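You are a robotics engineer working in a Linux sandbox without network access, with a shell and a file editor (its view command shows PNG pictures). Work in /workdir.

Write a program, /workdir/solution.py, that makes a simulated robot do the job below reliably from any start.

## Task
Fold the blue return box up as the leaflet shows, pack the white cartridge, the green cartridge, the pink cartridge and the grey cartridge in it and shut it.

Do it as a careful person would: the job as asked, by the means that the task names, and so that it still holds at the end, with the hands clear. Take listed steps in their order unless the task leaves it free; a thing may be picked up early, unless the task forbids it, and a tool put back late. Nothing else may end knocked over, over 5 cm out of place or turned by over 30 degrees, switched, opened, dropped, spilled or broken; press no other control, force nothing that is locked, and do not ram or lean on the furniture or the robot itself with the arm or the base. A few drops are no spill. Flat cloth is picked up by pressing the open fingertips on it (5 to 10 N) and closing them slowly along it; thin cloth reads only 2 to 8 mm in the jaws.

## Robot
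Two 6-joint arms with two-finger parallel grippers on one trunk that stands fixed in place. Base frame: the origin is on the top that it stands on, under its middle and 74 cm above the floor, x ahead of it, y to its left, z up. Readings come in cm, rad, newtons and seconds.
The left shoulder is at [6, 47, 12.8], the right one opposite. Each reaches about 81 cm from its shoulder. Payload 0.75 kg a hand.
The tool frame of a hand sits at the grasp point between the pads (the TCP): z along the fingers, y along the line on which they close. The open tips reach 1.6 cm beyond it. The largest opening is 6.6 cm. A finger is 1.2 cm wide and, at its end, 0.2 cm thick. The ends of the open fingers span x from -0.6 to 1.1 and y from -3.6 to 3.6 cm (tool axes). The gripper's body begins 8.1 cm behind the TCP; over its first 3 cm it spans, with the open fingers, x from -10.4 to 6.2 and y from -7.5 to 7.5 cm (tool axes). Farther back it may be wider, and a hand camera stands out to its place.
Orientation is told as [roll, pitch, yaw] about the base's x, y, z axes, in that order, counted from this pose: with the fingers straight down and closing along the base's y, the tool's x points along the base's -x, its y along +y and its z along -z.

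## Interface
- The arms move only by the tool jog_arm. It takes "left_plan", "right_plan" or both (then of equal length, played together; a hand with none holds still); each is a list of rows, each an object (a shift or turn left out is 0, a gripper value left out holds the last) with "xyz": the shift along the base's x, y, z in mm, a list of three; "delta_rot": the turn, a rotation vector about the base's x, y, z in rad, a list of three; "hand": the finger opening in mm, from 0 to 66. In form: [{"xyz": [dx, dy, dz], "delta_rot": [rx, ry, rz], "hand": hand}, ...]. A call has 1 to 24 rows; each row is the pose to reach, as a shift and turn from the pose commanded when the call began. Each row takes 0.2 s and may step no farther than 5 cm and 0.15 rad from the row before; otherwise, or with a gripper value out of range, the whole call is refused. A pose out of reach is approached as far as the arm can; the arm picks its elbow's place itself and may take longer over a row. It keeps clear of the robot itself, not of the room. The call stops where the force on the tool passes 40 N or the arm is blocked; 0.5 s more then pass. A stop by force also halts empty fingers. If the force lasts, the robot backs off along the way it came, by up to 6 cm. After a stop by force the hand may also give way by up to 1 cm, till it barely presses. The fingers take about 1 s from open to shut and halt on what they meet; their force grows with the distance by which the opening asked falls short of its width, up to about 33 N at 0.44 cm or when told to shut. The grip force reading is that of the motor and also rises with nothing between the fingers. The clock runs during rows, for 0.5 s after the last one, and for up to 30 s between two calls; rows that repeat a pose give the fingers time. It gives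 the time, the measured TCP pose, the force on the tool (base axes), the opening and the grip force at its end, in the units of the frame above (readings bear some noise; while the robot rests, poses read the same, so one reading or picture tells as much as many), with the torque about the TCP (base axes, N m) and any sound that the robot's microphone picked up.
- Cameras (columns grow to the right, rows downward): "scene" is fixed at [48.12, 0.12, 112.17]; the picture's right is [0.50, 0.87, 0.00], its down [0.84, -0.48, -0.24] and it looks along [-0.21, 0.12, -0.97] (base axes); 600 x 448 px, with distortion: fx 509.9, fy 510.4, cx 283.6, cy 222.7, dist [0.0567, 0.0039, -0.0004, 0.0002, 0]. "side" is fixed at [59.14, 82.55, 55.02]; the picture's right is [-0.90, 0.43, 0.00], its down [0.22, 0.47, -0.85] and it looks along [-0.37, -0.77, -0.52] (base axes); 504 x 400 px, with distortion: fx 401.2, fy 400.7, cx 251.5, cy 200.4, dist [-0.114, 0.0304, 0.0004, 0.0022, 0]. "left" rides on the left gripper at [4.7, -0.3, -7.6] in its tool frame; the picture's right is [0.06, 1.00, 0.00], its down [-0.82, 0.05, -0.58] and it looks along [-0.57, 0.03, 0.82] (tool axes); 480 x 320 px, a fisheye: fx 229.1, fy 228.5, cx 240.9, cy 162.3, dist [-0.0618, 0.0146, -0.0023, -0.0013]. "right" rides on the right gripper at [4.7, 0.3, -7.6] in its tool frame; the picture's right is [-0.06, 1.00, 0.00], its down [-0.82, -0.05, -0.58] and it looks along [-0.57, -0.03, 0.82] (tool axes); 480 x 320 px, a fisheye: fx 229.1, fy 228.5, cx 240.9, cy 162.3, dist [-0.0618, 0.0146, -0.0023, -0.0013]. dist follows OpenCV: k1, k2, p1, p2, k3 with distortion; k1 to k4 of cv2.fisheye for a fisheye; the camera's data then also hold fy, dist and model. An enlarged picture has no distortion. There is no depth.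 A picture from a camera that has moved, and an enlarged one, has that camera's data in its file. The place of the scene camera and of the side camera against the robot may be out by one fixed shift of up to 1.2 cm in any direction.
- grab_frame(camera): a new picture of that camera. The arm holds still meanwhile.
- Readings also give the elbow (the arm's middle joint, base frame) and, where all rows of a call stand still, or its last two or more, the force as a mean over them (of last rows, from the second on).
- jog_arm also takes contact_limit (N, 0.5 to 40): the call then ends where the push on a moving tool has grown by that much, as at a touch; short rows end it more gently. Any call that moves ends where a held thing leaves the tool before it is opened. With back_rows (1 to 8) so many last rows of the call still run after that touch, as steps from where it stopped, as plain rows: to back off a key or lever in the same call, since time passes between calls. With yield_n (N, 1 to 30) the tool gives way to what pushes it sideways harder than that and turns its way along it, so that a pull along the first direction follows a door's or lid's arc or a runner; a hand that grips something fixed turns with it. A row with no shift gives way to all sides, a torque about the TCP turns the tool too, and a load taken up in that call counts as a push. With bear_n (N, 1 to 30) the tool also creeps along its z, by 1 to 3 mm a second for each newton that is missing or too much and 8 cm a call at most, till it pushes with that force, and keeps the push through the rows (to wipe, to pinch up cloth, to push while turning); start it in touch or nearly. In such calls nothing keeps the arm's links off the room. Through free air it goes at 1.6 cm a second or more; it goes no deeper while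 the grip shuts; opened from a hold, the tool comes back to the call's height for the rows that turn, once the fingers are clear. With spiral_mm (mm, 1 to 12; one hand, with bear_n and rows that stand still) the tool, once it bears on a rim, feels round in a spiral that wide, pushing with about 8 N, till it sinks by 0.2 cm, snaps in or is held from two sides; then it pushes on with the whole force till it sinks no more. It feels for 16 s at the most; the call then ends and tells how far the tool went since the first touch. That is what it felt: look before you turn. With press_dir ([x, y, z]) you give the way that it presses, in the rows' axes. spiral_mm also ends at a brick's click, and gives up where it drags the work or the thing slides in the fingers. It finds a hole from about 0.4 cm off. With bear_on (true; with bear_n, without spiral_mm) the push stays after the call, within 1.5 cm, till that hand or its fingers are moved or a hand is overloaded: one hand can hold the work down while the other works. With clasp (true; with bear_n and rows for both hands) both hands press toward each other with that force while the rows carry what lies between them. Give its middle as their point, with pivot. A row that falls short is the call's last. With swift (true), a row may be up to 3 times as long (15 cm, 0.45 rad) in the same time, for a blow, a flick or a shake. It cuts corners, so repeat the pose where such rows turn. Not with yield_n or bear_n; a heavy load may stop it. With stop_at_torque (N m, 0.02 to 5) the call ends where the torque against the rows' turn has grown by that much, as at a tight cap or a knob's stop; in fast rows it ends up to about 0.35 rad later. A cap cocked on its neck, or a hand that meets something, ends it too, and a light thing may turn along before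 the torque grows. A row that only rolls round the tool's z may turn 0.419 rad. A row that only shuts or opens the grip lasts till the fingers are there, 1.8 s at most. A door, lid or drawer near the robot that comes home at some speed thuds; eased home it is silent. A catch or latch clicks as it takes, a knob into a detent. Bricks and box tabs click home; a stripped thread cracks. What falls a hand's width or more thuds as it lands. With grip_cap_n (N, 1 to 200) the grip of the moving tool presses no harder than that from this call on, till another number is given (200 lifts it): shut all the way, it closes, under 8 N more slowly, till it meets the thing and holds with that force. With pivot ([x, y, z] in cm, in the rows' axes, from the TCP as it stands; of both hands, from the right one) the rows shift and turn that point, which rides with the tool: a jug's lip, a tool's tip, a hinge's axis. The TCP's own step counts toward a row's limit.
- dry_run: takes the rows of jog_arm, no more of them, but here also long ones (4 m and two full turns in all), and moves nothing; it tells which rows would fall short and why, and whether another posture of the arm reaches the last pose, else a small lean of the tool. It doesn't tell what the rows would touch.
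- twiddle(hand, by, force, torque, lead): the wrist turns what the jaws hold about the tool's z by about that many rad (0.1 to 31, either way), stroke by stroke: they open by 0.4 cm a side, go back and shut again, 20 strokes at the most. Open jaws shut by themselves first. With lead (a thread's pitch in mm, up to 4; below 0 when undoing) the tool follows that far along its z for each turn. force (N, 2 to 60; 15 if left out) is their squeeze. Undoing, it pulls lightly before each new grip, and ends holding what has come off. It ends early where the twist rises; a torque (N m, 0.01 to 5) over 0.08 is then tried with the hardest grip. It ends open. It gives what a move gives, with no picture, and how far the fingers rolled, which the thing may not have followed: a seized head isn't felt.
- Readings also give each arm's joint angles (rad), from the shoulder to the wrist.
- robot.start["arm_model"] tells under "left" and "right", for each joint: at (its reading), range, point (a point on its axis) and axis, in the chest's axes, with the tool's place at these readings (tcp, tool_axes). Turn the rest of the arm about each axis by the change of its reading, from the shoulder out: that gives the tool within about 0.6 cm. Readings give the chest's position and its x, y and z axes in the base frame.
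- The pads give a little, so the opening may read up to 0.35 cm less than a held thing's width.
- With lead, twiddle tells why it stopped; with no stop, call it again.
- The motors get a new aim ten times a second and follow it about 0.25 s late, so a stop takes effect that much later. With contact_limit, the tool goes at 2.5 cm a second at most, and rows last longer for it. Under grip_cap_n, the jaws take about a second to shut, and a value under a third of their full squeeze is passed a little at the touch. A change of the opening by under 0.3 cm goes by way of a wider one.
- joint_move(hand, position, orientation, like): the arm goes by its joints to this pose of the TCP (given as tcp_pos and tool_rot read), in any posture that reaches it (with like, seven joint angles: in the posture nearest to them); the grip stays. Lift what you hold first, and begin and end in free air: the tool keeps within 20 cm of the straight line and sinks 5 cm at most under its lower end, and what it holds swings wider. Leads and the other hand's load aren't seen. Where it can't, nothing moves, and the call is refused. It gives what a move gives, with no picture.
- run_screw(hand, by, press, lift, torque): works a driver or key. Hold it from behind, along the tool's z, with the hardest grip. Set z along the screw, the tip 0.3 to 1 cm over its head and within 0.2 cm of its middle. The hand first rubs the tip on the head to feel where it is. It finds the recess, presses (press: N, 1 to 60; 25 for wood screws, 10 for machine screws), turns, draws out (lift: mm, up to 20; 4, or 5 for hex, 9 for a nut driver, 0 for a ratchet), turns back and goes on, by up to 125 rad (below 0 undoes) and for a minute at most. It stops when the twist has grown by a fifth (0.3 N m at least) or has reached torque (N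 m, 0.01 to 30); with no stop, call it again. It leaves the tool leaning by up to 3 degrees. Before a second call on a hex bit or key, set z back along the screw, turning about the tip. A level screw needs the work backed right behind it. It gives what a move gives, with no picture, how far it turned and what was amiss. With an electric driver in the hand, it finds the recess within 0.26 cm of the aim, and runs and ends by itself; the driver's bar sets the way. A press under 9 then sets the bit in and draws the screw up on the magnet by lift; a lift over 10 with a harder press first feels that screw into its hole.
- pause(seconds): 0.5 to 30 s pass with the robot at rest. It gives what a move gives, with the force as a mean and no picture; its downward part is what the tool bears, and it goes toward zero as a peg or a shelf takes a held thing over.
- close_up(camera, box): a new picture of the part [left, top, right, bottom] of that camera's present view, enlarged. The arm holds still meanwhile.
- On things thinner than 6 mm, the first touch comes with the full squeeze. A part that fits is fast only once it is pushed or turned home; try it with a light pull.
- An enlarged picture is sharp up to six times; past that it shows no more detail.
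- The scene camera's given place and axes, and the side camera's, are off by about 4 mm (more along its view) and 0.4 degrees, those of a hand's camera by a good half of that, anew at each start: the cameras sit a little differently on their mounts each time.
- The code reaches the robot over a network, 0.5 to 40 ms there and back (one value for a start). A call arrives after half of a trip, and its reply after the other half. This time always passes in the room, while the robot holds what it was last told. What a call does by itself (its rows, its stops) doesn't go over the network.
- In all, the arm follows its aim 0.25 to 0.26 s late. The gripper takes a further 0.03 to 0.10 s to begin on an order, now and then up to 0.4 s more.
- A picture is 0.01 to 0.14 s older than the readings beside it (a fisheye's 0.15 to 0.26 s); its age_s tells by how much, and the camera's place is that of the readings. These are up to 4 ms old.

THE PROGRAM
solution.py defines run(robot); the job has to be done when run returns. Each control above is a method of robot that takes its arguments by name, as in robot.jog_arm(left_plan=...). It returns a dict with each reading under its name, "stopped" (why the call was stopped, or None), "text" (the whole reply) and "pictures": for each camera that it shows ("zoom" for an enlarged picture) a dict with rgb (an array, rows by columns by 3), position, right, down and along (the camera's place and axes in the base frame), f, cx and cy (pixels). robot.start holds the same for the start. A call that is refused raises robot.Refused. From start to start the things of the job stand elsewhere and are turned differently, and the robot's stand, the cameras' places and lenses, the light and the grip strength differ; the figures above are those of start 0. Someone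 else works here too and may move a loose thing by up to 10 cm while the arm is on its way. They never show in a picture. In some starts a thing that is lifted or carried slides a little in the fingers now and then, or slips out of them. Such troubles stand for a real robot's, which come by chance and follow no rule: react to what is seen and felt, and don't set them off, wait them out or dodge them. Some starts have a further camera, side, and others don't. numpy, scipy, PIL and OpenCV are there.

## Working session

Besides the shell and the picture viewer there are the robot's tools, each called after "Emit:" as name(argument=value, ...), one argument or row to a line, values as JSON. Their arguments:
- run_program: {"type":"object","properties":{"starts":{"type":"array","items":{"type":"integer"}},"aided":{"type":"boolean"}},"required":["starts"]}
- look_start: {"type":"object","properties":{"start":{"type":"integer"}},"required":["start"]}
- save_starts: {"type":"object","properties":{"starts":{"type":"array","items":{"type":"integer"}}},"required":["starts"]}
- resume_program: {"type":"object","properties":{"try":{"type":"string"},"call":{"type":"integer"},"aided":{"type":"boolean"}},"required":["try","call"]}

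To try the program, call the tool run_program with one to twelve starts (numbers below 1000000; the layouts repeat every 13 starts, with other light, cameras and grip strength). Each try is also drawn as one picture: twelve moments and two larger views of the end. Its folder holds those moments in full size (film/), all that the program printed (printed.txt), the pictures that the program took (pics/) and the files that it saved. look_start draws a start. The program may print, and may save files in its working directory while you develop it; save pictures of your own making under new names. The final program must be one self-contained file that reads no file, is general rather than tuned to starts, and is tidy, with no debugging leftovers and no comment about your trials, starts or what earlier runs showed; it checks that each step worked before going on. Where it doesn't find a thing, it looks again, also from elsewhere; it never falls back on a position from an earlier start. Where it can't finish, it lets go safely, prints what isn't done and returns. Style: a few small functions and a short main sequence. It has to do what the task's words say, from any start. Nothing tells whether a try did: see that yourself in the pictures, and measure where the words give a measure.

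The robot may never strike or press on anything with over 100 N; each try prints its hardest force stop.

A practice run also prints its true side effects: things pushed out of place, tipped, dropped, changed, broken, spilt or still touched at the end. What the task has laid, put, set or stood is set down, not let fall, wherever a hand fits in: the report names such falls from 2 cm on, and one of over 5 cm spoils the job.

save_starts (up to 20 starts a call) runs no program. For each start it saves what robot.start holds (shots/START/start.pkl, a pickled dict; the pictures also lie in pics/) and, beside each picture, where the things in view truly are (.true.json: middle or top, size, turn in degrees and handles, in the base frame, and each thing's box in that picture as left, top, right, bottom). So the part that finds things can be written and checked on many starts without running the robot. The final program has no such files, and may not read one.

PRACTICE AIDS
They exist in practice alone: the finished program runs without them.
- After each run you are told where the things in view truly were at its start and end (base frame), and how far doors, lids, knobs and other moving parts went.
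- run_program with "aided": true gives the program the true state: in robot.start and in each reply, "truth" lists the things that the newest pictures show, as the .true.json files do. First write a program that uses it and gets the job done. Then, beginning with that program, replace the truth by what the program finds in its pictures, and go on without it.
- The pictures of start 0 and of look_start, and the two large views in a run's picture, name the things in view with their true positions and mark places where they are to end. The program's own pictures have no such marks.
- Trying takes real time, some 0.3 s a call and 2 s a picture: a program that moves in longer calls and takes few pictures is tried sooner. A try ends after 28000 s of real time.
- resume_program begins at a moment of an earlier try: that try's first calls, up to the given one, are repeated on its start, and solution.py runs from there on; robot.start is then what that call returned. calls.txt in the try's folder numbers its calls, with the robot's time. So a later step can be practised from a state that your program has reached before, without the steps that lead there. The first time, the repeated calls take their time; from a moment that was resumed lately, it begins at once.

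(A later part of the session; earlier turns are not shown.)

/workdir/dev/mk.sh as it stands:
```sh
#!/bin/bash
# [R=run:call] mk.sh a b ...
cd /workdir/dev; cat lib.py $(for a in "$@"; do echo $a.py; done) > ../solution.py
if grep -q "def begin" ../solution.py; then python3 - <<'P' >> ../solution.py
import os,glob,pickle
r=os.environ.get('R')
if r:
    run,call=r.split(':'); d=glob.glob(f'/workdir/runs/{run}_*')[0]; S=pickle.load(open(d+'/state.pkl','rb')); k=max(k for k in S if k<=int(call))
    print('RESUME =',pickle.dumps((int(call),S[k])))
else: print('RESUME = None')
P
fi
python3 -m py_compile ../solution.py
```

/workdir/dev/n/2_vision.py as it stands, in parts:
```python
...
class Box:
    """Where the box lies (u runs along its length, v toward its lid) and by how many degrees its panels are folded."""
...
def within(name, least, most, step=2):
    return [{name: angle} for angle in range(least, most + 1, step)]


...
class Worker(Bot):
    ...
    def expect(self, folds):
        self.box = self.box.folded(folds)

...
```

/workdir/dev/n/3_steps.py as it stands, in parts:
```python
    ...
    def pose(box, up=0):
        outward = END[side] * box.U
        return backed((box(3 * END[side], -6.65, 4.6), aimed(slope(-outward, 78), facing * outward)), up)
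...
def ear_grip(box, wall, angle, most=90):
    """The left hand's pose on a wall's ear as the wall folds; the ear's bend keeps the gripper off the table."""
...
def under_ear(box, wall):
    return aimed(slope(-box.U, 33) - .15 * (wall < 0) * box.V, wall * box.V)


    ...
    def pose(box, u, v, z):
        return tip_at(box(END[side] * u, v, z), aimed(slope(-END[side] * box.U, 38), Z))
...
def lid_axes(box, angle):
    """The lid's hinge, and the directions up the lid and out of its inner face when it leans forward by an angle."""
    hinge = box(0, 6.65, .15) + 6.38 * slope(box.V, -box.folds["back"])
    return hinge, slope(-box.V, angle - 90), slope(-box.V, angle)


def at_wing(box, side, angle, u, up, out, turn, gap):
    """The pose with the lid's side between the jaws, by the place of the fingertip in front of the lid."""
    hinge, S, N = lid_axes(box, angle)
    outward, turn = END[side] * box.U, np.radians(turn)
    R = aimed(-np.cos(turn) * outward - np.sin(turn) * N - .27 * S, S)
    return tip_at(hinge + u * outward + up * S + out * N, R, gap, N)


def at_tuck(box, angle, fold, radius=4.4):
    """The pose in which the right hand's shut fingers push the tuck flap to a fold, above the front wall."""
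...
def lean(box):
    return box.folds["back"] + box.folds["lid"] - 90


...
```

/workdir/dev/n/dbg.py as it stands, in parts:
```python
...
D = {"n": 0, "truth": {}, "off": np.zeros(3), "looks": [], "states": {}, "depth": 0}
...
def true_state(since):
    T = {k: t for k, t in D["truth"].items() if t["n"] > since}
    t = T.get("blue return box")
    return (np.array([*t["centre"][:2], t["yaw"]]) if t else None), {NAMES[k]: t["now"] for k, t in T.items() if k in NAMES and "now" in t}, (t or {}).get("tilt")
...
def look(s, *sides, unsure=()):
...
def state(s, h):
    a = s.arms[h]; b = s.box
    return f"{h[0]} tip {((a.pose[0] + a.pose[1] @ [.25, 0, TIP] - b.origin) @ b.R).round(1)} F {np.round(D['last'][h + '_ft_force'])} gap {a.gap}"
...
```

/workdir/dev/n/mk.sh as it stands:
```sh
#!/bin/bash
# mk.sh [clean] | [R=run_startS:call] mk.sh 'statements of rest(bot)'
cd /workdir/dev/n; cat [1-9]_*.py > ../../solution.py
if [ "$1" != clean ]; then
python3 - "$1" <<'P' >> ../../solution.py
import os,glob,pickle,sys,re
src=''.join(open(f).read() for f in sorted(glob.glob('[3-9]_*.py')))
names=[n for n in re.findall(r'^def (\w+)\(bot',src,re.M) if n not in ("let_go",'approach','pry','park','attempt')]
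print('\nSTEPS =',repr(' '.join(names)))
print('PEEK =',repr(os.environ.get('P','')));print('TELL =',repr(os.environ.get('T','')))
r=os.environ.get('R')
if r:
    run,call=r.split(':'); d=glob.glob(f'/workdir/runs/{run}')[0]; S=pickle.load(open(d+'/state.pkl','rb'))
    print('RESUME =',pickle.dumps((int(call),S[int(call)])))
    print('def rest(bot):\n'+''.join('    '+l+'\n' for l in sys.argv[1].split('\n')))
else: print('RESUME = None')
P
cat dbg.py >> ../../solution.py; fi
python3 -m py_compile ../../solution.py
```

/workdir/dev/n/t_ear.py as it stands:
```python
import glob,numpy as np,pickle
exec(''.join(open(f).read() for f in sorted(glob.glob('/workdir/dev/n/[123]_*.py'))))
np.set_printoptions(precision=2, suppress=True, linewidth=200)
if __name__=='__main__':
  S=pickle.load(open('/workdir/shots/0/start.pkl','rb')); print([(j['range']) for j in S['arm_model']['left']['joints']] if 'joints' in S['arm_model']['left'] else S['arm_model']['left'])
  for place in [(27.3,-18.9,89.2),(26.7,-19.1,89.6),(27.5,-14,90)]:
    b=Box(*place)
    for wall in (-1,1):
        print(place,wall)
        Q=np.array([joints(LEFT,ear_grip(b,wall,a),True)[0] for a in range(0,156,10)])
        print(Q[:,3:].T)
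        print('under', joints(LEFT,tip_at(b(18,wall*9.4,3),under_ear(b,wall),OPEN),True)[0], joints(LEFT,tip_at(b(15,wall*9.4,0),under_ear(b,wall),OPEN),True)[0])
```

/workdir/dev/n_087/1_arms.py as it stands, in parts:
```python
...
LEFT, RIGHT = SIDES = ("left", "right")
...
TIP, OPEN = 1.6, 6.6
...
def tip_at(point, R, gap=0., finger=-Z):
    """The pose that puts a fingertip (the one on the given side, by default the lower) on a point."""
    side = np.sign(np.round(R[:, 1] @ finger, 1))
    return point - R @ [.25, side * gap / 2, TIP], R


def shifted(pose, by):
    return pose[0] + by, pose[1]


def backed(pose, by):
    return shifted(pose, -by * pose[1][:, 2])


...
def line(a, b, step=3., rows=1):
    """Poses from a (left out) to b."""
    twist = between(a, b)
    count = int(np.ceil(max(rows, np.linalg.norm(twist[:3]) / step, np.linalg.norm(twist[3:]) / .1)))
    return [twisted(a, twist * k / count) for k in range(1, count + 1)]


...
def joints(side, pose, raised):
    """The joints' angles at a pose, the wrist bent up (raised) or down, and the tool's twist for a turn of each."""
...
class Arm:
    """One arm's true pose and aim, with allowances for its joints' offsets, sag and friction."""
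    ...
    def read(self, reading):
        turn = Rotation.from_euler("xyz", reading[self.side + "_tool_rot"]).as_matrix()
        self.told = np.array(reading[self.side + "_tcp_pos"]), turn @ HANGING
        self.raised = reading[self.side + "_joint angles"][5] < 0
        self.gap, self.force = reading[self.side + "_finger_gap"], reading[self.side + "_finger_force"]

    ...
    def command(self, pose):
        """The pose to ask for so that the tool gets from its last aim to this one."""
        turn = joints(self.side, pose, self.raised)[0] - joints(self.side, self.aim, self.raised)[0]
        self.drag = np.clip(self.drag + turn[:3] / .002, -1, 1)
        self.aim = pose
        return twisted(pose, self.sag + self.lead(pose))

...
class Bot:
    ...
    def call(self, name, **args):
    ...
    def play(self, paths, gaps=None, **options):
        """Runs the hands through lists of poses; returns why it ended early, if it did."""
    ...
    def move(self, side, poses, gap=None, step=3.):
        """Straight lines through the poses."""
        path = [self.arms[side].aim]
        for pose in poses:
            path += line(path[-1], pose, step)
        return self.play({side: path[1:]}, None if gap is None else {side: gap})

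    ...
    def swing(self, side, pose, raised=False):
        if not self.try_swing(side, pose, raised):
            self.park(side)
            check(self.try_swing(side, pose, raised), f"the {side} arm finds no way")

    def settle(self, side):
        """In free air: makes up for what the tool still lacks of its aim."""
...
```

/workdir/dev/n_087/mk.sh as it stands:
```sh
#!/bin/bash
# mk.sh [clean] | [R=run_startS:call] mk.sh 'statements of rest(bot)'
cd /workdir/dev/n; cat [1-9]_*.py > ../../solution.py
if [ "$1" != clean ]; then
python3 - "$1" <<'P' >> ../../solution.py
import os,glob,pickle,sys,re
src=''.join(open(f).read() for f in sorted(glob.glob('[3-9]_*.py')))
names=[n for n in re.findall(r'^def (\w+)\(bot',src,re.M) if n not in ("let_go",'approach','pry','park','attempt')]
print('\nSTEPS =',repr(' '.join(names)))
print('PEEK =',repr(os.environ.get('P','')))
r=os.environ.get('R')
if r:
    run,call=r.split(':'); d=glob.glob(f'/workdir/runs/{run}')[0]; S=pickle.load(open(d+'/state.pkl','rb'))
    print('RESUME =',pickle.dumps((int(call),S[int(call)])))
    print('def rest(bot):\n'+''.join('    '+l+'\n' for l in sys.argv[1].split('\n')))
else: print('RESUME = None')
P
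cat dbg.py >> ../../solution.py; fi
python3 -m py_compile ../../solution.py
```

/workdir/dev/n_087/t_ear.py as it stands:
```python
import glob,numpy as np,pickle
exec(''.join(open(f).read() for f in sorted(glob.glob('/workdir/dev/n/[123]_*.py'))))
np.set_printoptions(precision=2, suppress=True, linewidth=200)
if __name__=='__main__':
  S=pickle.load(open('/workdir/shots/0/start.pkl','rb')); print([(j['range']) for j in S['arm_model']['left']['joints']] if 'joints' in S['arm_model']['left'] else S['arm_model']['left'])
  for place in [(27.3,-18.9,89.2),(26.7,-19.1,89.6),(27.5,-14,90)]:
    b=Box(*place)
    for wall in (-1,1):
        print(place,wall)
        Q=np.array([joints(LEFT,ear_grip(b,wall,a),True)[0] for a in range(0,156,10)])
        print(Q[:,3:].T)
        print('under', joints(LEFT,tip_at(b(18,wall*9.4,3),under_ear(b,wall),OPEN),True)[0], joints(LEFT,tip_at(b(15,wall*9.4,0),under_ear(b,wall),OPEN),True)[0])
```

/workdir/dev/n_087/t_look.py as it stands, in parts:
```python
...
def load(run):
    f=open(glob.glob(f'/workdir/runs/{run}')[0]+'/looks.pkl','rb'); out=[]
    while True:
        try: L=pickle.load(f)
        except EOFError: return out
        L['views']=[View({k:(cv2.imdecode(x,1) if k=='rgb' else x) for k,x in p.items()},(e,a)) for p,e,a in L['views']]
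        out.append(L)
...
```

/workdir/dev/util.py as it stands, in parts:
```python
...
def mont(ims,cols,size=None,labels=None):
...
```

```bash
cd /workdir/dev/n; cat > t_ear4.py <<'E'
exec(open('t_ear.py').read().split("if __name__")[0])
for run in ('089_start19','089_start16','089_start22'):
    S=pickle.load(open(f'/workdir/runs/{run}/state.pkl','rb'))
    log=open(f'/workdir/runs/{run}/log.txt').read().split('\n')
    n=[int(l.split()[0]) for l in log if 'grip 0.0 l tip' in l][1]
    for k in sorted(x for x in S if n-30<x<=n+7):
        a=S[k]['arms'][LEFT]; print(run,k,a['raised'],joints(LEFT,a['told'],a['raised'])[0], joints(LEFT,a['sent'],a['raised'])[0])
    k=max(x for x in S if x<n); st=S[k]
    a=Arm.__new__(Arm); vars(a).update(st['arms'][LEFT]); box=Box(*st['box'][0]); wall=-1; a.raised=True
    below, R = backed(ear_grip(box, wall, 0), -TIP)[0] * [1, 1, 0], under_ear(box, wall)
    P=[tip_at(box(18, wall * 9.4, 3), R, OPEN),tip_at(box(16.4, wall * 9.4, 0), R, OPEN),tip_at(box(13.6, wall * 9.4, 4.8), R, 1.2)]+[tip_at(below + far * box.U + high * Z, R, 4) for far, high in ((8, 2), (7, .9),(.6,.8))]
    P+=line(P[-1],ear_grip(box,wall,0),rows=6)
    print(np.array([joints(LEFT,a.command(p),True)[0] for p in P])[:,3:].T)
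E
python3 t_ear4.py
```

```text
089_start19 126 True [ 1.    0.09  2.33 -1.2  -0.74  0.73] [ 0.99  0.06  2.33 -1.21 -0.74  0.74]
089_start19 145 False [ 0.86  0.42  1.87  1.61  0.43 -0.52] [ 0.85  0.38  1.87  1.63  0.45 -0.55]
089_start19 150 False [ 0.97  0.71  1.51  1.38  0.25 -0.26] [ 0.98  0.67  1.51  1.38  0.25 -0.26]
089_start19 156 False [ 0.9   0.23  2.07  2.55  0.34 -1.81] [ 0.89  0.23  2.07  2.53  0.35 -1.82]
[[-1.63 -1.52 -1.69 -1.56 -1.53 -1.7  -1.71 -1.72 -1.73 -1.74 -1.75 -1.77]
 [-0.47 -0.46 -0.44 -0.53 -0.51 -0.43 -0.41 -0.38 -0.35 -0.33 -0.3  -0.27]
 [ 2.72  2.61  2.81  2.6   2.57  2.83  2.83  2.84  2.85  2.86  2.87  2.89]]
089_start16 127 True [ 0.94  0.1   2.34 -1.12 -0.74  0.63] [ 0.93  0.04  2.34 -1.15 -0.71  0.68]
089_start16 145 True [ 0.81  0.44  1.85 -1.47 -0.44  2.54] [ 0.8   0.39  1.85 -1.48 -0.46  2.54]
089_start16 153 True [ 0.93  0.72  1.48 -1.72 -0.25  2.83] [ 0.94  0.67  1.5  -1.66 -0.24  2.78]
[[-1.6  -1.5  -1.65 -1.55 -1.52 -1.67 -1.67 -1.68 -1.69 -1.69 -1.7  -1.72]
 [-0.45 -0.43 -0.42 -0.5  -0.49 -0.41 -0.38 -0.36 -0.33 -0.3  -0.28 -0.25]
 [ 2.68  2.58  2.77  2.57  2.55  2.79  2.79  2.79  2.8   2.81  2.82  2.83]]
089_start22 105 True [ 0.97  0.03  2.43 -1.08 -0.72  0.66] [ 0.97  0.    2.43 -1.06 -0.73  0.65]
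089_start22 123 True [ 0.81  0.37  1.96 -1.4  -0.47  2.51] [ 0.8   0.33  1.96 -1.39 -0.48  2.49]
089_start22 128 True [ 0.94  0.66  1.61 -1.55 -0.28  2.7 ] [ 0.94  0.62  1.62 -1.54 -0.28  2.68]
[[-1.5  -1.38 -1.53 -1.45 -1.41 -1.53 -1.53 -1.53 -1.52 -1.52 -1.52 -1.52]
 [-0.48 -0.47 -0.44 -0.54 -0.53 -0.44 -0.41 -0.38 -0.36 -0.33 -0.3  -0.27]
 [ 2.6   2.49  2.67  2.5   2.46  2.67  2.67  2.67  2.67  2.67  2.67  2.66]]
```

```bash
cd /workdir/dev/n; cat > t_ear5.py <<'E'
exec(open('t_ear.py').read().split("if __name__")[0])
def low(pose):
    p,R=pose
    return min((p+R@[x,y,z])[2] for x in(-10.4,6.2) for y in(-7.5,7.5) for z in(-8.1,-11))
for place in [(27.55,-19.64,89.5),(29,-20.5,86),(29,-20.5,94),(25.3,-16.5,86),(25.3,-20.5,94)]:
  box=Box(*place); print(place)
  for via in (9*Z+3*Y,6*Z+3*Y,4*Z+3*Y,0*Z,6*Z+8*Y,6*Z-3*X+3*Y):
    print('  ',via,[joints(LEFT,shifted(tip_at(box(18,wall*9.4,3),under_ear(box,wall),OPEN),via),True)[0][3:] for wall in (-1,1)])
  print('   grip',[joints(LEFT,ear_grip(box,wall,0),True)[0][3:] for wall in (-1,1)], [round(low(ear_grip(box,wall,0)),1) for wall in (-1,1)])
E
python3 t_ear5.py
```

```text
(27.55, -19.64, 89.5)
   [0. 3. 9.] [array([-1.91, -0.52,  3.08]), array([-1.7 , -0.34, -0.09])]
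   [0. 3. 6.] [array([-1.76, -0.5 ,  2.91]), array([-1.4 , -0.34, -0.41])]
   [0. 3. 4.] [array([-1.66, -0.49,  2.79]), array([-1.22, -0.36, -0.6 ])]
   [0. 0. 0.] [array([-1.5 , -0.45,  2.65]), array([-0.95, -0.38, -0.86])]
   [0. 8. 6.] [array([-1.7 , -0.57,  2.78]), array([-1.38, -0.4 , -0.48])]
   [-3.  3.  6.] [array([-1.68, -0.45,  2.86]), array([-1.26, -0.27, -0.49])]
   grip [array([-1.62, -0.26,  2.81]), array([-1.18, -0.32, -0.61])] [np.float64(-0.1), np.float64(0.7)]
(29, -20.5, 86)
   [0. 3. 9.] [array([-1.98, -0.63,  3.12]), array([-1.77, -0.47, -0.11])]
   [0. 3. 6.] [array([-1.87, -0.6 ,  2.99]), array([-1.57, -0.46, -0.33])]
   [0. 3. 4.] [array([-1.8 , -0.58,  2.89]), array([-1.44, -0.47, -0.48])]
   [0. 0. 0.] [array([-1.7 , -0.54,  2.81]), array([-1.23, -0.46, -0.68])]
   [0. 8. 6.] [array([-1.81, -0.66,  2.85]), array([-1.54, -0.52, -0.42])]
   [-3.  3.  6.] [array([-1.81, -0.55,  2.94]), array([-1.48, -0.4 , -0.37])]
   grip [array([-1.89, -0.35,  3.03]), array([-1.42, -0.4 , -0.46])] [np.float64(-0.1), np.float64(0.7)]
(29, -20.5, 94)
   [0. 3. 9.] [array([-1.91, -0.43,  3.14]), array([-1.71, -0.23, -0.01])]
   [0. 3. 6.] [array([-1.71, -0.41,  2.92]), array([-1.28, -0.24, -0.45])]
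   [0. 3. 4.] [array([-1.58, -0.41,  2.78]), array([-1.03, -0.26, -0.7 ])]
   [0. 0. 0.] [array([-1.39, -0.37,  2.6 ]), array([-0.74, -0.3 , -0.99])]
   [0. 8. 6.] [array([-1.64, -0.48,  2.78]), array([-1.23, -0.29, -0.54])]
   [-3.  3.  6.] [array([-1.62, -0.36,  2.86]), array([-1.05, -0.18, -0.63])]
   grip [array([-1.56, -0.18,  2.81]), array([-1.09, -0.24, -0.63])] [np.float64(-0.1), np.float64(0.7)]
(25.3, -16.5, 86)
   [0. 3. 9.] [array([-1.87, -0.6 ,  2.98]), array([-1.68, -0.42, -0.17])]
   [0. 3. 6.] [array([-1.74, -0.58,  2.82]), array([-1.43, -0.43, -0.45])]
   [0. 3. 4.] [array([-1.65, -0.58,  2.71]), array([-1.27, -0.44, -0.62])]
   [0. 0. 0.] [array([-1.5 , -0.53,  2.57]), array([-1.01, -0.47, -0.88])]
   [0. 8. 6.] [array([-1.71, -0.66,  2.72]), array([-1.47, -0.5 , -0.47])]
   [-3.  3.  6.] [array([-1.67, -0.53,  2.77]), array([-1.31, -0.35, -0.51])]
   grip [array([-1.47, -0.33,  2.59]), array([-1.11, -0.4 , -0.75])] [np.float64(-0.1), np.float64(0.7)]
(25.3, -20.5, 94)
   [0. 3. 9.] [array([-1.84, -0.36,  3.1 ]), array([-1.66, -0.14,  0.01])]
   [0. 3. 6.] [array([-1.6 , -0.35,  2.84]), array([-0.98, -0.16, -0.69])]
   [0. 3. 4.] [array([-1.43, -0.35,  2.66]), array([-0.7 , -0.21, -0.97])]
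   [0. 0. 0.] [array([-1.18, -0.33,  2.43]), array([-0.44, -0.28, -1.22])]
   [0. 8. 6.] [array([-1.53, -0.42,  2.71]), array([-0.94, -0.21, -0.75])]
   [-3.  3.  6.] [array([-1.48, -0.29,  2.75]), array([-0.51, -0.12, -1.1 ])]
   grip [array([-1.14, -0.14,  2.42]), array([-0.8 , -0.2 , -0.86])] [np.float64(-0.1), np.float64(0.7)]
```

```bash
cd /workdir/dev/n; for s in 16 17 18 24 25; do echo "== $s"; ./lg.sh 089_start$s | awk '/>> tuck_in/{f=1} f' | grep -v "grip\|>> press_end" | head -19 | cut -c1-150; done
```

```text
== 16
729 >> tuck_in[] t 943
734 >> fold_tuck['.'] t 951
742 lag [-0.1 -0.1 1.9] r tip [6 -3.3 15.2] F [16 17 10] gap 0.01
747 look lr [25.2 -3.2 89.7] err [0.1 0.9 -0.3] tilt 3 MOVED 3.1 L=39/44 w+=170/172 T=55/64
761 look lr [25.8 -3.4 85.1] err [0 0.7 0.1] L=39/40 T=95/93
762 lag [-0.2 1 -0.8] l tip [6.6 -1.4 12.1] F [-13 6 4] gap 0.61
763 lag [-0.3 1 -0.7] l tip [6.5 -1.8 11.6] F [-13 7 6] gap 0.61
764 lag [-0.2 1.1 -0.7] l tip [6.6 -2.1 11.2] F [-12 5 5] gap 0.61
765 lag [-0.3 1.1 -0.6] l tip [6.7 -3.1 8.9] F [-13 5 8] gap 0.64
767 >> leave_lid[] t 1007
769 look [26.8 -3.5 80.5] L=77/74 T=100/102
782 bear 7 r tip [-9.3 -4 6.7] F [-3 -2 9] gap 0.01
783 lag [-0 0.5 -1] l tip [14.7 -2.3 7.9] F [9 -7 -6] gap 1.98
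790 look lr [26.8 -3.5 80] L=76 w+=92/103
790 >> press_lid[] t 1032
792 look [26.8 -3.4 79.9] err [0.1 0.3 -0.1]
802 bear 8 r tip [0.1 -4.4 6.5] F [2 -1 13] gap 0.01
808 look rl [26.8 -3.5 79.9] L=90 T=90
== 17
741 >> tuck_in[] t 965
746 >> fold_tuck['.'] t 972
749 lag [0.2 0 -1.2] r tip [6.1 -0.5 20.5] F [2 3 7] gap 0.0
753 lag [-0.2 -0.3 1.1] r tip [5.8 -4.1 14.4] F [20 18 7] gap 0.0
758 look lr [27.2 -3.5 86.9] err [0.2 -0.4 -0.1] L=33/41 w+=170/172 T=84/86
762 lag [-0.3 1.1 1.4] l tip [7.4 -3 11] F [-16 10 26] gap 0.55
764 lag [-0.4 0.6 1.9] l tip [7.3 -3.7 10.9] F [-13 5 26] gap 0.55
764 >> leave_lid[] t 1003
766 look [27.6 -3.1 87.1] SUP 81.0 L=71/76 F=90/85 T=100/58
777 bear 7 r tip [-9.3 -3.9 6.7] F [-1 -3 10] gap 0.0
778 lag [0.2 0.6 -1.1] l tip [14.9 -2.8 7.7] F [9 -7 -7] gap 2.0
779 lag [0.1 0.5 -1.1] l tip [19.7 -2.9 12.7] F [10 -5 -5] gap 2.0
785 look lr [27.5 -3.2 86.9] L=44 w+=92/103
785 FAILED leave_lid the tuck flap has not gone in
785 FAILED shut the tuck flap has not gone in
787 lag [0.1 0.7 -0.7] l tip [20.1 -2.1 12] F [-2 1 -0] gap 4.53
== 18
757 >> tuck_in[] t 982
762 >> fold_tuck['.'] t 990
765 lag [0.1 0.1 -1.3] r tip [6.1 0.4 20.4] F [-3 -4 2] gap 0.0
774 look lr [25.9 -3.6 85.4] err [-0.2 0.3 -0.6] MOVED 2.6 B=85/90 L=41/38 w+=170/172 T=95/97
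777 lag [-0.1 1 -0.4] l tip [7.4 -2.2 11.4] F [-11 4 8] gap 0.51
778 lag [-0.2 1.1 -0.5] l tip [7.4 -3.1 9] F [-12 3 10] gap 0.51
780 lag [-0.1 0.9 -0.5] l tip [7.5 -3.5 8.5] F [-10 6 9] gap 0.51
780 >> leave_lid[] t 1021
782 look [26 -3.3 85.5] err [-0.2 0.4 -0.5] L=79/77 T=100/100
794 bear 7 r tip [-9.4 -3.8 6.8] F [-1 -2 10] gap 0.0
795 lag [-0.1 0.7 -0.9] l tip [14.6 -1.8 7.9] F [9 -8 -7] gap 1.98
796 lag [-0 0.6 -0.8] l tip [19.6 -1.9 13] F [11 -7 -5] gap 1.98
802 look lr [25.6 -3.6 87] L=76 w+=92/103
802 >> press_lid[] t 1045
804 look [25.6 -3.5 87] err [-0.2 0.3 0]
812 bear 8 r tip [0 -3.9 6.6] F [0 -2 11] gap 0.0
818 look rl [25.7 -3.5 87] err [-0.2 0.3 0] L=87 T=90
818 FAILED press_lid the lid does not stay down
818 >> press_lid[] t 1064
== 24
689 >> tuck_in[] t 916
694 >> fold_tuck['.'] t 924
701 lag [-0.3 -0.3 1.2] r tip [5.7 -3.8 14.5] F [17 15 7] gap 0.03
706 look lr [25.2 -3.9 86.2] err [-0.5 -0.5 0.2] MOVED 3.0 L=35/45 w+=170/172 T=68/67
709 lag [-0.3 0.2 1] r tip [6.3 -2.6 21.9] F [7 7 4] gap 0.03
710 lag [0.1 -0.1 -1] r tip [6.6 -2.9 19.8] F [-5 -6 0] gap 0.03
715 lag [-0.4 -0.5 0.7] r tip [6.3 -6.6 14] F [19 15 6] gap 0.03
720 look lr [25.1 -3.9 85.4] err [-0.6 -0.5 0.4] T=74/73
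721 lag [-0.2 1.1 -1.1] l tip [7.8 -2.5 11.7] F [-13 5 3] gap 0.68
721 lag [-0.4 -0.3 0.9] r tip [6.7 -6.9 9.9] F [0 -3 6] gap 0.03
722 lag [-0.3 1.2 -0.9] l tip [7.7 -2.8 11.3] F [-14 5 5] gap 0.66
723 lag [-0.4 1.2 -0.9] l tip [7.7 -3.1 11] F [-13 4 6] gap 0.63
724 lag [-0.4 1.3 -0.7] l tip [7.7 -4.1 8.7] F [-13 4 7] gap 0.59
726 >> leave_lid[] t 977
728 look [25.9 -4.3 84.4] err [-0.5 -0.9 0.4] L=73/76 T=100/100
735 look r [26.1 -3.4 84.2] err [-0.5 -0.1 0.2]
739 bear 7 r tip [-9.4 -4 6.7] F [-1 -2 9] gap 0.03
740 lag [-0.1 0.6 -1.3] l tip [14.6 -2.5 7.6] F [9 -6 -8] gap 2.05
741 lag [-0.1 0.6 -1.1] l tip [19.6 -2.6 12.7] F [10 -5 -5] gap 2.05
== 25
714 >> tuck_in[] t 911
719 >> fold_tuck['.'] t 919
731 look lr [26.3 -3.5 85.3] MOVED 2.3 L=41/39 w+=170/172 T=97/100
737 >> leave_lid[] t 950
739 look [26.1 -3.7 84.9] err [-0.1 -0.5 -0.1] L=79/76 T=100/101
747 look r [26.2 -3.2 84.9] 
751 bear 7 r tip [-9.3 -4.1 6.8] F [0 -2 10] gap 0.02
752 lag [-0 0.5 -1] l tip [14.6 -2 7.8] F [8 -7 -7] gap 1.98
753 lag [-0.1 0.5 -1] l tip [19.6 -2 12.9] F [9 -5 -5] gap 1.98
759 look lr [25.8 -3.5 86.1] L=74 w+=92/103
759 >> press_lid[] t 974
761 look [25.8 -3.1 86.3] err [-0 0.3 0.3]
768 look r [25.8 -3.6 86.2] 
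770 bear 8 r tip [0.1 -4.3 6.6] F [2 0 12] gap 0.02
776 look rl [25.8 -3.4 86.2] L=88 T=90
776 FAILED press_lid the lid does not stay down
776 >> press_lid[] t 995
778 look [25.9 -3.1 86.1] err [0 0.3 0.1] L=88/91 T=90/88
783 look r [25.9 -3.1 86.1] err [0 0.3 0.1]
```

```bash
cd /workdir/dev/n; cat >> dbg.py <<'E'
def tuck_state(s, tag=""):
    n0 = D["n"]; s.call("grab_frame", camera="scene"); s.call("grab_frame", camera=LEFT); s.call("grab_frame", camera=RIGHT); place, folds, tilt = true_state(n0)
    b = Box(*(place + D["off"]), s.box.folds | folds); h, S, N = lid_axes(b, lean(b)); f = np.radians(b.folds["tuck"])
    tip = lambda side: s.arms[side].pose[0] + s.arms[side].pose[1] @ [.25, 0, TIP]
    r, l = tip(RIGHT) - h - 13 * S, tip(LEFT) - h
    log("  tuck", tag, b.place.round(1), f"tilt {tilt}", "B L T F", *[round(b.folds[k]) for k in ("back", "lid", "tuck", "front")], "r,off", np.round([r @ (np.cos(f) * S + np.sin(f) * N), r @ (np.sin(f) * S - np.cos(f) * N)], 1),
        "pinch", np.round([l @ b.U, l @ S, l @ N], 1), "lagL", (s.arms[LEFT].lag @ b.R).round(1), "lagR", (s.arms[RIGHT].lag @ b.R).round(1))
E
R=089_start17:741 ./mk.sh "$(cat <<'E'
box, (left, right) = bot.box, bot.arms.values()
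log("est", box.place, box.folds["back"], box.folds["lid"]); tuck_state(bot)
bot.play({LEFT: [at_wing(box, LEFT, angle, 7.3, 10, .45, 0, .7) for angle in np.linspace(lean(box), 36, 18)]})
bot.settle(LEFT); tuck_state(bot)
radius = 4.6
bot.swing(RIGHT, shifted(at_tuck(box, 36, -35), 5 * Z - 10 * box.U))
bot.move(RIGHT, [at_tuck(box, 36, -35, radius + 2), at_tuck(box, 36, -35, radius)], 0)
bot.settle(RIGHT)
bot.expect({"lid": 126 - box.folds["back"], "tuck": 0})
bot.look(LEFT, RIGHT, unsure=[within("back", 82, 94), within("lid", 20, 60), within("tuck", -20, 20, 5)])
for a in range(-30, 123, 16):
    bot.play({RIGHT: [at_tuck(box, 36, fold, np.interp(fold, [60, 110], [radius, 4.4])) for fold in range(a, min(a + 16, 123), 4)]})
    tuck_state(bot, a + 12)
E
)"
```

```text
(no output)
```

Emit:
resume_program(
  try="089_start17",
  call=741,
  aided=true,
)

```text
start 17: the program ran to its end; ended at 999 s after 63 calls; force stops 1, the hardest at 40 N; side effects: filter box lid is still touched; filter box flap is still touched; filter box right dust is still touched; picture: runs/090_start17/film.png
truly, at the start (base frame, cm): blue return box middle [24.5, -1.9, 0.2], turned 71.0 degrees; white cartridge middle [17.7, 34.9, 1.5], turned -85.0 degrees; blue return box inside top [24.1, -1.8, 0.3], turned 71.0 degrees; green cartridge middle [24.4, 35.1, 1.5], turned -91.0 degrees; pink cartridge middle [31.1, 35.3, 1.5], turned -85.0 degrees; grey cartridge middle [37.8, 35.5, 1.5], turned -91.0 degrees; small filter tray middle [27.7, 35.2, 0.6], turned -88.0 degrees; blue return box left front ear middle [29.1, -17.8, 0.2], turned to -0.0 degrees (shut 90.0, open 0.0); blue return box right inner wall middle [31.4, 17.8, 0.2], turned to 0.0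 degrees (shut 90.0, open 0.0); blue return box left inner wall middle [17.5, -21.7, 0.2], turned to 0.0 degrees (shut 90.0, open 0.0); blue return box left wall top middle [18.7, -18.4, 0.2], turned to 0.0 degrees (shut 90.0, open 0.0); blue return box right wall top middle [30.3, 14.6, 0.2], turned to 0.0 degrees (shut 90.0, open 0.0); blue return box left outer wall middle [19.8, -15.1, 0.2], turned to 0.0 degrees (shut 90.0, open 0.0); blue return box right back ear middle [19.8, 14.0, 0.2], turned to 0.0 degrees (shut 90.0, open 0.0); blue return box right outer wall middle [29.1, 11.3, 0.2], turned to 0.0 degrees (shut 90.0, open 0.0)
truly, at the end (base frame, cm): blue return box middle [26.0, -3.4, 0.2], turned 87.0 degrees; white cartridge middle [23.1, -7.9, 1.4], turned -2.0 degrees; blue return box inside top [25.6, -3.4, 0.3], turned 87.0 degrees; green cartridge middle [23.2, -1.4, 1.4], turned -3.0 degrees; pink cartridge middle [28.3, -5.2, 1.4], turned -2.0 degrees; grey cartridge middle [28.6, 1.3, 1.4], turned -1.0 degrees; blue return box right lid wing middle [24.7, 4.0, 11.1], turned to 172.0 degrees (shut 90.0, open 0.0); blue return box tuck flap middle [30.7, -3.6, 14.1], turned to 83.8 degrees (shut 90.0, open 0.0); blue return box right wall top middle [26.5, 7.1, 6.5], turned to 92.4 degrees (shut 90.0, open 0.0); blue return box lid middle [24.0, -3.3, 11.2], turned to 42.5 degrees (shut 90.0, open 0.0); blue return box right inner wall middle [26.5, 6.7, 3.3], turned to 86.9 degrees (shut 90.0, open 0.0); blue return box right outer wall middle [26.6, 7.4, 3.3], turned to 89.6 degrees (shut 90.0, open 0.0); blue return box right front ear middle [30.2, 6.9, 3.1], turned to 89.6 degrees (shut 90.0, open 0.0); blue return box right back ear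 middle [23.0, 7.3, 3.1], turned to 89.6 degrees (shut 90.0, open 0.0); blue return box front wall middle [32.6, -3.7, 3.3], turned to 90.9 degrees (shut 90.0, open 0.0); blue return box back wall middle [19.5, -3.1, 3.3], turned to 91.1 degrees (shut 90.0, open 0.0)
truly, parts that move: blue return box left front ear turns from 90 (shut) to 0 (open) degrees: -0 at the start, -19 to 125.8 on the way, 89.6 at the end; blue return box right inner wall turns from 90 (shut) to 0 (open) degrees: 0 at the start, 0 to 109.2 on the way, 86.9 at the end; blue return box left inner wall turns from 90 (shut) to 0 (open) degrees: 0 at the start, 0 to 111.4 on the way, 85.6 at the end; blue return box left wall top turns from 90 (shut) to 0 (open) degrees: 0 at the start, -0.4 to 98.1 on the way, 93.7 at the end; blue return box right wall top turns from 90 (shut) to 0 (open) degrees: 0 at the start, -0.6 to 98.2 on the way, 92.4 at the end; blue return box left outer wall turns from 90 (shut) to 0 (open) degrees: 0 at the start, -4.8 to 90.6 on the way, 89.6 at the end; blue return box right back ear turns from 90 (shut) to 0 (open) degrees: 0 at the start, -22.1 to 123.9 on the way, 89.6 at the end; blue return box right outer wall turns from 90 (shut) to 0 (open) degrees: 0 at the start, -0.2 to 90.5 on the way, 89.6 at the end
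calls 804
```

```bash
cd /workdir/dev/n; cat /workdir/runs/090_start17/log.txt | cut -c1-200; ls /workdir/runs/090_start17/pics | tail -12
```

```text
742 est [28.62 -3.4  90.32] 93.04330397666078 -2.999229137540969
745   tuck  [28.5 -3.6 87. ] tilt 0 B L T F 89 0 0 90 r,off [ -6.6 -17.6] pinch [ 7.3 10.2  0.4] lagL [0.  0.2 0.1] lagR [-0.2  0.1 -0.6]
753   tuck  [28.3 -3.2 88. ] tilt 0 B L T F 93 35 0 90 r,off [ 2.8 -9. ] pinch [ 7.1 10.3 -0.2] lagL [0. 0. 0.] lagR [-0.3  0.2 -0.6]
764    look lr [28.3 -3.4 88.3] err [ 0.1 -0.2  0.3] be+=90/90 B=91/91 L=36/36 fe+=90/90 F=90/91 i+=90/87 o+=90/90 t+=90/92 be-=90 fe-=90 o-=90 t-=90 i-=90 w-=94 w+=170/172 T=8/-0 
768   tuck -18 [28.2 -3.2 88. ] tilt 0 B L T F 91 36 0 91 r,off [4.3 1.9] pinch [ 7.2 10.4  0.3] lagL [ 0.   0.  -0.1] lagR [-0.  -0.2 -0.2]
772   tuck -2 [28.2 -3.2 88. ] tilt 0 B L T F 91 36 1 91 r,off [4.7 0.9] pinch [ 7.2 10.4  0.2] lagL [ 0.   0.  -0.1] lagR [ 0.  -0.1 -0.2]
776   tuck 14 [28.2 -3.1 89. ] tilt 0 B L T F 91 37 8 91 r,off [4.8 0.7] pinch [ 7.1 10.4  0.3] lagL [ 0.1 -0.1 -0.2] lagR [ 0.1  0.2 -0. ]
780   tuck 30 [28.1 -3.  89. ] tilt 0 B L T F 91 38 13 91 r,off [4.8 0.6] pinch [ 7.1 10.5  0.3] lagL [ 0.2 -0.2 -0.3] lagR [0.2 0.4 0.2]
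784   tuck 46 [27.9 -3.  89. ] tilt 0 B L T F 91 40 17 91 r,off [4.7 0.5] pinch [ 7.2 10.4  0.3] lagL [ 0.2 -0.2 -0.6] lagR [0.2 0.5 0.6]
788   tuck 62 [27.9 -3.  89. ] tilt 0 B L T F 91 41 31 91 r,off [4.5 0.5] pinch [ 7.2 10.4  0.3] lagL [ 0.2 -0.2 -0.6] lagR [0.1 0.3 0.8]
792   tuck 78 [27.8 -3.  89. ] tilt 0 B L T F 91 41 44 91 r,off [4.3 0.4] pinch [ 7.2 10.4  0.3] lagL [ 0.2 -0.2 -0.7] lagR [0.1 0.1 0.9]
796   tuck 94 [27.4 -3.  88. ] tilt 0 B L T F 91 42 60 91 r,off [4.1 0.3] pinch [ 7.2 10.4  0.2] lagL [ 0.2  0.  -0.8] lagR [ 0.  -0.1  0.6]
800   tuck 110 [27.  -3.1 88. ] tilt 0 B L T F 91 42 71 91 r,off [4.2 0.3] pinch [ 7.2 10.5  0.3] lagL [ 0.1  0.2 -0.8] lagR [-0.1 -0.4  0.6]
804   tuck 126 [26.7 -3.1 87. ] tilt 0 B L T F 91 42 84 91 r,off [4.1 0.4] pinch [ 7.2 10.4  0.3] lagL [ 0.   0.4 -0.8] lagR [-0.2 -0.6  0.5]
855_scene.json
855_scene.png
856_left.json
856_left.png
857_right.json
857_right.png
859_scene.json
859_scene.png
860_left.json
860_left.png
861_right.json
861_right.png
```

```bash
cd /workdir/runs; for r in 087_start13 087_start21 087_start15 087_start24 089_start16 089_start17 089_start18 089_start24 089_start25; do echo -n "$r: "; awk '/>> pinch_wing/{f=1} />> tuck_in/{exit} f&&/ look /{match($0,/ B=[0-9\/-]+/); b=substr($0,RSTART,RLENGTH); match($0,/ L=[0-9\/-]+/); printf "%s%s |", b, substr($0,RSTART,RLENGTH)}' $r/log.txt | tr '|' '\n' | uniq | tr '\n' '|' | cut -c1-200; echo; done; cd /workdir/dev/n; ./lg.sh 089_start20 | awk '/>> pack/{f=1} f' | grep -v "lag\|grip" | tail -22 | cut -c1-140; for s in 16 25; do ./lg.sh 089_start$s | grep -B3 -A4 "no longer" | cut -c1-140; done
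```

```text
087_start13:  B=88/91 L=3 | B=88/90 L=3 | B=88 L=3 | B=88 L=3/-0 | B=88/90 L=3 | B=88/90 L=2 |

087_start21:  B=89/91 L=1 | B=89/89 L=1 | B=89 L=1 | B=89 L=1/-1 | B=89/89 L=1 | B=88/89 L=1 |

087_start15:  B=89/91 L=-1 | B=89/89 L=-1 | B=89 L=-1 | B=89 L=-1/-3 | B=89/89 L=-1 | B=87/89 L=0 |

087_start24:  B=96/90 L=-18 | B=96/89 L=-18 | B=96 L=-18 | B=96/89 L=-18 | B=96/89 L=-19 |

089_start16:  B=93/91 L=-2 | B=93/90 L=-2 | B=93 L=-2 | B=93 L=-2/-1 | B=93/90 L=-2 | B=87/90 L=3 |

089_start17:  B=92/91 L=-2 | B=92/90 L=-2 | B=92 L=-2 | B=92/90 L=-2/-1 | B=92/90 L=-2 | B=93/90 L=-3 |

089_start18:  B=86/88 L=1 | B=86/86 L=1 | B=86 L=1 | B=86 L=1/-1 | B=86/86 L=1 | B=85/86 L=0 |

089_start24:  B=93/91 L=12 | B=93 L=12 | B=93 L=12/1 | B=93/91 L=12 | B=91/91 L=1 |

089_start25:  B=87/91 L=3 | B=87/89 L=3 | B=87 L=3 | B=87 L=3/-0 | B=87/89 L=3 | B=85/89 L=4 |

509 >> pack[] t 652
509 >> drag['left', '.'] t 652
510 look [27.1 3.6 90.2] be-=90 fe-=90 t-=90 i-=90/87
513 look [27.6 -0.9 143.6] 
513 >> release['left', 3] t 658
516 >> survey[] t 664
518 look [27.4 -1 143.9] be-=90/90 o-=90/90 t-=90/93
519 >> pick[[29.4, 44.1]] t 666
527 >> put_in['.'] t 676
537 bear 2 l tip [-4.8 3.2 1.8] F [2 -3 4] gap 3.27
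539 >> survey[] t 695
557 >> pick[[25.8, 38.5]] t 710
565 >> put_in['.'] t 721
576 bear 2 l tip [1.8 3.2 1.2] F [3 -4 5] gap 3.28
578 >> survey[] t 741
596 FAILED survey a cartridge is not in sight
596 FAILED pack a cartridge is not in sight
587 >> survey[] t 757
589 look [27.3 -0.2 143.1] err [0.2 0.6 0.1]
591 >> pick[[35.0, 32.7]] t 759
599 FAILED pick the cartridge is no longer where it was
599 >> survey[] t 767
601 look [27.3 -0.2 143.1] err [0.2 0.6 0.1]
603 >> pick[[33.1, 39.4]] t 769
609 grip 0.0 l tip [19.3 -35.2 0.8] F [-0 0 5] gap 3.27
560 grip 4.4 l tip [2 3.1 1.3] F [-4 6 1] gap 4.34
561 >> survey[] t 716
566 >> pick[[12.2, 31.0]] t 718
574 FAILED pick the cartridge is no longer where it was
574 >> survey[] t 727
579 >> pick[[20.7, 30.9]] t 729
589 grip 0.0 l tip [23.2 -22.7 1.1] F [0 0 6] gap 3.37
590 >> put_in['.'] t 744
```

```bash
cd /workdir/runs/089_start20; ls pics | tail -24 | tr '\n' ' '; cat /workdir/dev/m.py; cat /workdir/dev/n/t_look.py; ls /workdir/dev/*.py | tr '\n' ' '
```

```text
610_left.json 610_left.png 617_left.json 617_left.png 618_zoom.json 618_zoom.png 629_zoom.json 629_zoom.png 630_zoom.json 630_zoom.png 631_zoom.json 631_zoom.png 632_zoom.json 632_zoom.png 633_zoom.json 633_zoom.png 636_left.json 636_left.png 639_left.json 639_left.png 642_left.json 642_left.png 646_left.json 646_left.png #!/usr/bin/env python3
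# m.py [run-prefix|last] cols size pattern...   -> view/a.png
import sys,glob,os,cv2
sys.path.insert(0,'/workdir/dev')
from util import mont
r=sys.argv[1]
d=sorted(glob.glob('/workdir/runs/*'),key=lambda s:int(os.path.basename(s).split('_')[0]))[-1] if r=='last' else glob.glob(f'/workdir/runs/{r}_*')[0]
cols,size=int(sys.argv[2]),int(sys.argv[3])
fs=[]
for p in sys.argv[4:]:
    fs+=sorted(glob.glob(f'{d}/{p}.png' if '/' in p else f'{d}/pics/{p}.png'))
cv2.imwrite(os.environ.get('O','/workdir/view/a.png'),mont([cv2.imread(f) for f in fs],cols,size or None,[os.path.basename(f)[:-4] for f in fs]))
print(d,len(fs))
# t_look.py RUN n [n..] : overlay of truth model (red), estimate (green) and edges found (yellow) -> view/a.png
import sys,glob,pickle,numpy as np,cv2
sys.path.insert(0,'/workdir/dev')
from util import mont
exec(''.join(open(f).read() for f in sorted(glob.glob('/workdir/dev/n/[12]_*.py'))))
np.set_printoptions(precision=2, suppress=True, linewidth=200)
def load(run):
    f=open(glob.glob(f'/workdir/runs/{run}')[0]+'/looks.pkl','rb'); out=[]
    while True:
        try: L=pickle.load(f)
        except EOFError: return out
        L['views']=[View({k:(cv2.imdecode(x,1) if k=='rgb' else x) for k,x in p.items()},(e,a)) for p,e,a in L['views']]
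        out.append(L)
def draw(view,boxes,S=2,edges=None):
    im=cv2.resize(view.picture['rgb'][...,::-1],None,fx=S,fy=S,interpolation=cv2.INTER_CUBIC)
    im=np.uint8(255*(im/255.)**.6)
    for box,c in boxes:
        pts=box.rim()[0]; ok=((pts-view.eye)@view.axes[:,2]>1)&(box.depth(view.eye,pts)>np.linalg.norm(pts-view.eye,axis=1)-.6)
        for p in view.pixels(pts[ok]): cv2.circle(im,tuple(int(x) for x in np.clip((p+.5)*S,-1e4,1e4)),1,c,-1)
    if edges is not None:
        idx,face,_=find_edges(view,edges,.3)
        for p in view.pixels(edges.rim()[0][idx]+face): cv2.circle(im,tuple(int(x) for x in (p+.5)*S),3,(0,255,255),1)
    return im
def true_box(L):
    place,folds=L['truth']; return Box(*L['after'][0],L['after'][1]|folds)
if __name__=='__main__':
    ims=[]
    for L in load(sys.argv[1]):
        if str(L['n']) in sys.argv[2:]:
            T=true_box(L)
            for v in L['views']: ims.append(draw(v,[(Box(*L['after'][0],L['after'][1]),(0,255,0)),(T,(0,0,255))],edges=T))
    cv2.imwrite('/workdir/view/a.png',mont(ims,2,800,['']*len(ims)))
/workdir/dev/c1.py /workdir/dev/c2.py /workdir/dev/c3.py /workdir/dev/c4.py /workdir/dev/dbg.py /workdir/dev/e1.py /workdir/dev/e10.py /workdir/dev/e11.py /workdir/dev/e12.py /workdir/dev/e13.py /workdir/dev/e14.py /workdir/dev/e15.py /workdir/dev/e16.py /workdir/dev/e17.py /workdir/dev/e18.py /workdir/dev/e19.py /workdir/dev/e2.py /workdir/dev/e20.py /workdir/dev/e21.py /workdir/dev/e22.py /workdir/dev/e23.py /workdir/dev/e24.py /workdir/dev/e25.py /workdir/dev/e26.py /workdir/dev/e27.py /workdir/dev/e28.py /workdir/dev/e29.py /workdir/dev/e3.py /workdir/dev/e30.py /workdir/dev/e31.py /workdir/dev/e32.py /workdir/dev/e33.py /workdir/dev/e34.py /workdir/dev/e35.py /workdir/dev/e36.py /workdir/dev/e37.py /workdir/dev/e38.py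 /workdir/dev/e39.py /workdir/dev/e4.py /workdir/dev/e40.py /workdir/dev/e41.py /workdir/dev/e42.py /workdir/dev/e43.py /workdir/dev/e44.py /workdir/dev/e45.py /workdir/dev/e46.py /workdir/dev/e47.py /workdir/dev/e48.py /workdir/dev/e5.py /workdir/dev/e6.py /workdir/dev/e7.py /workdir/dev/e8.py /workdir/dev/e9.py /workdir/dev/id1.py /workdir/dev/id2.py /workdir/dev/id3.py /workdir/dev/ik.py /workdir/dev/job.py /workdir/dev/k1.py /workdir/dev/k2.py /workdir/dev/k3.py /workdir/dev/k4.py /workdir/dev/k5.py /workdir/dev/kin.py /workdir/dev/lib.py /workdir/dev/m.py /workdir/dev/model.py /workdir/dev/rect.py /workdir/dev/s2.py /workdir/dev/s3.py /workdir/dev/s4.py /workdir/dev/steps.py /workdir/dev/t1.py /workdir/dev/t2.py /workdir/dev/top.py /workdir/dev/util.py 
```

```bash
cd /workdir; python3 dev/m.py 089_start20 3 520 2>/dev/null; python3 - <<'E'
import sys,glob,cv2
sys.path.insert(0,'/workdir/dev')
from util import mont
d='/workdir/runs/089_start20/pics/'
fs=['630_zoom','631_zoom','636_left','639_left','642_left','646_left']
cv2.imwrite('/workdir/view/a.png',mont([cv2.imread(d+f+'.png') for f in fs],3,520,fs))
E
```

```text
(no output)
```

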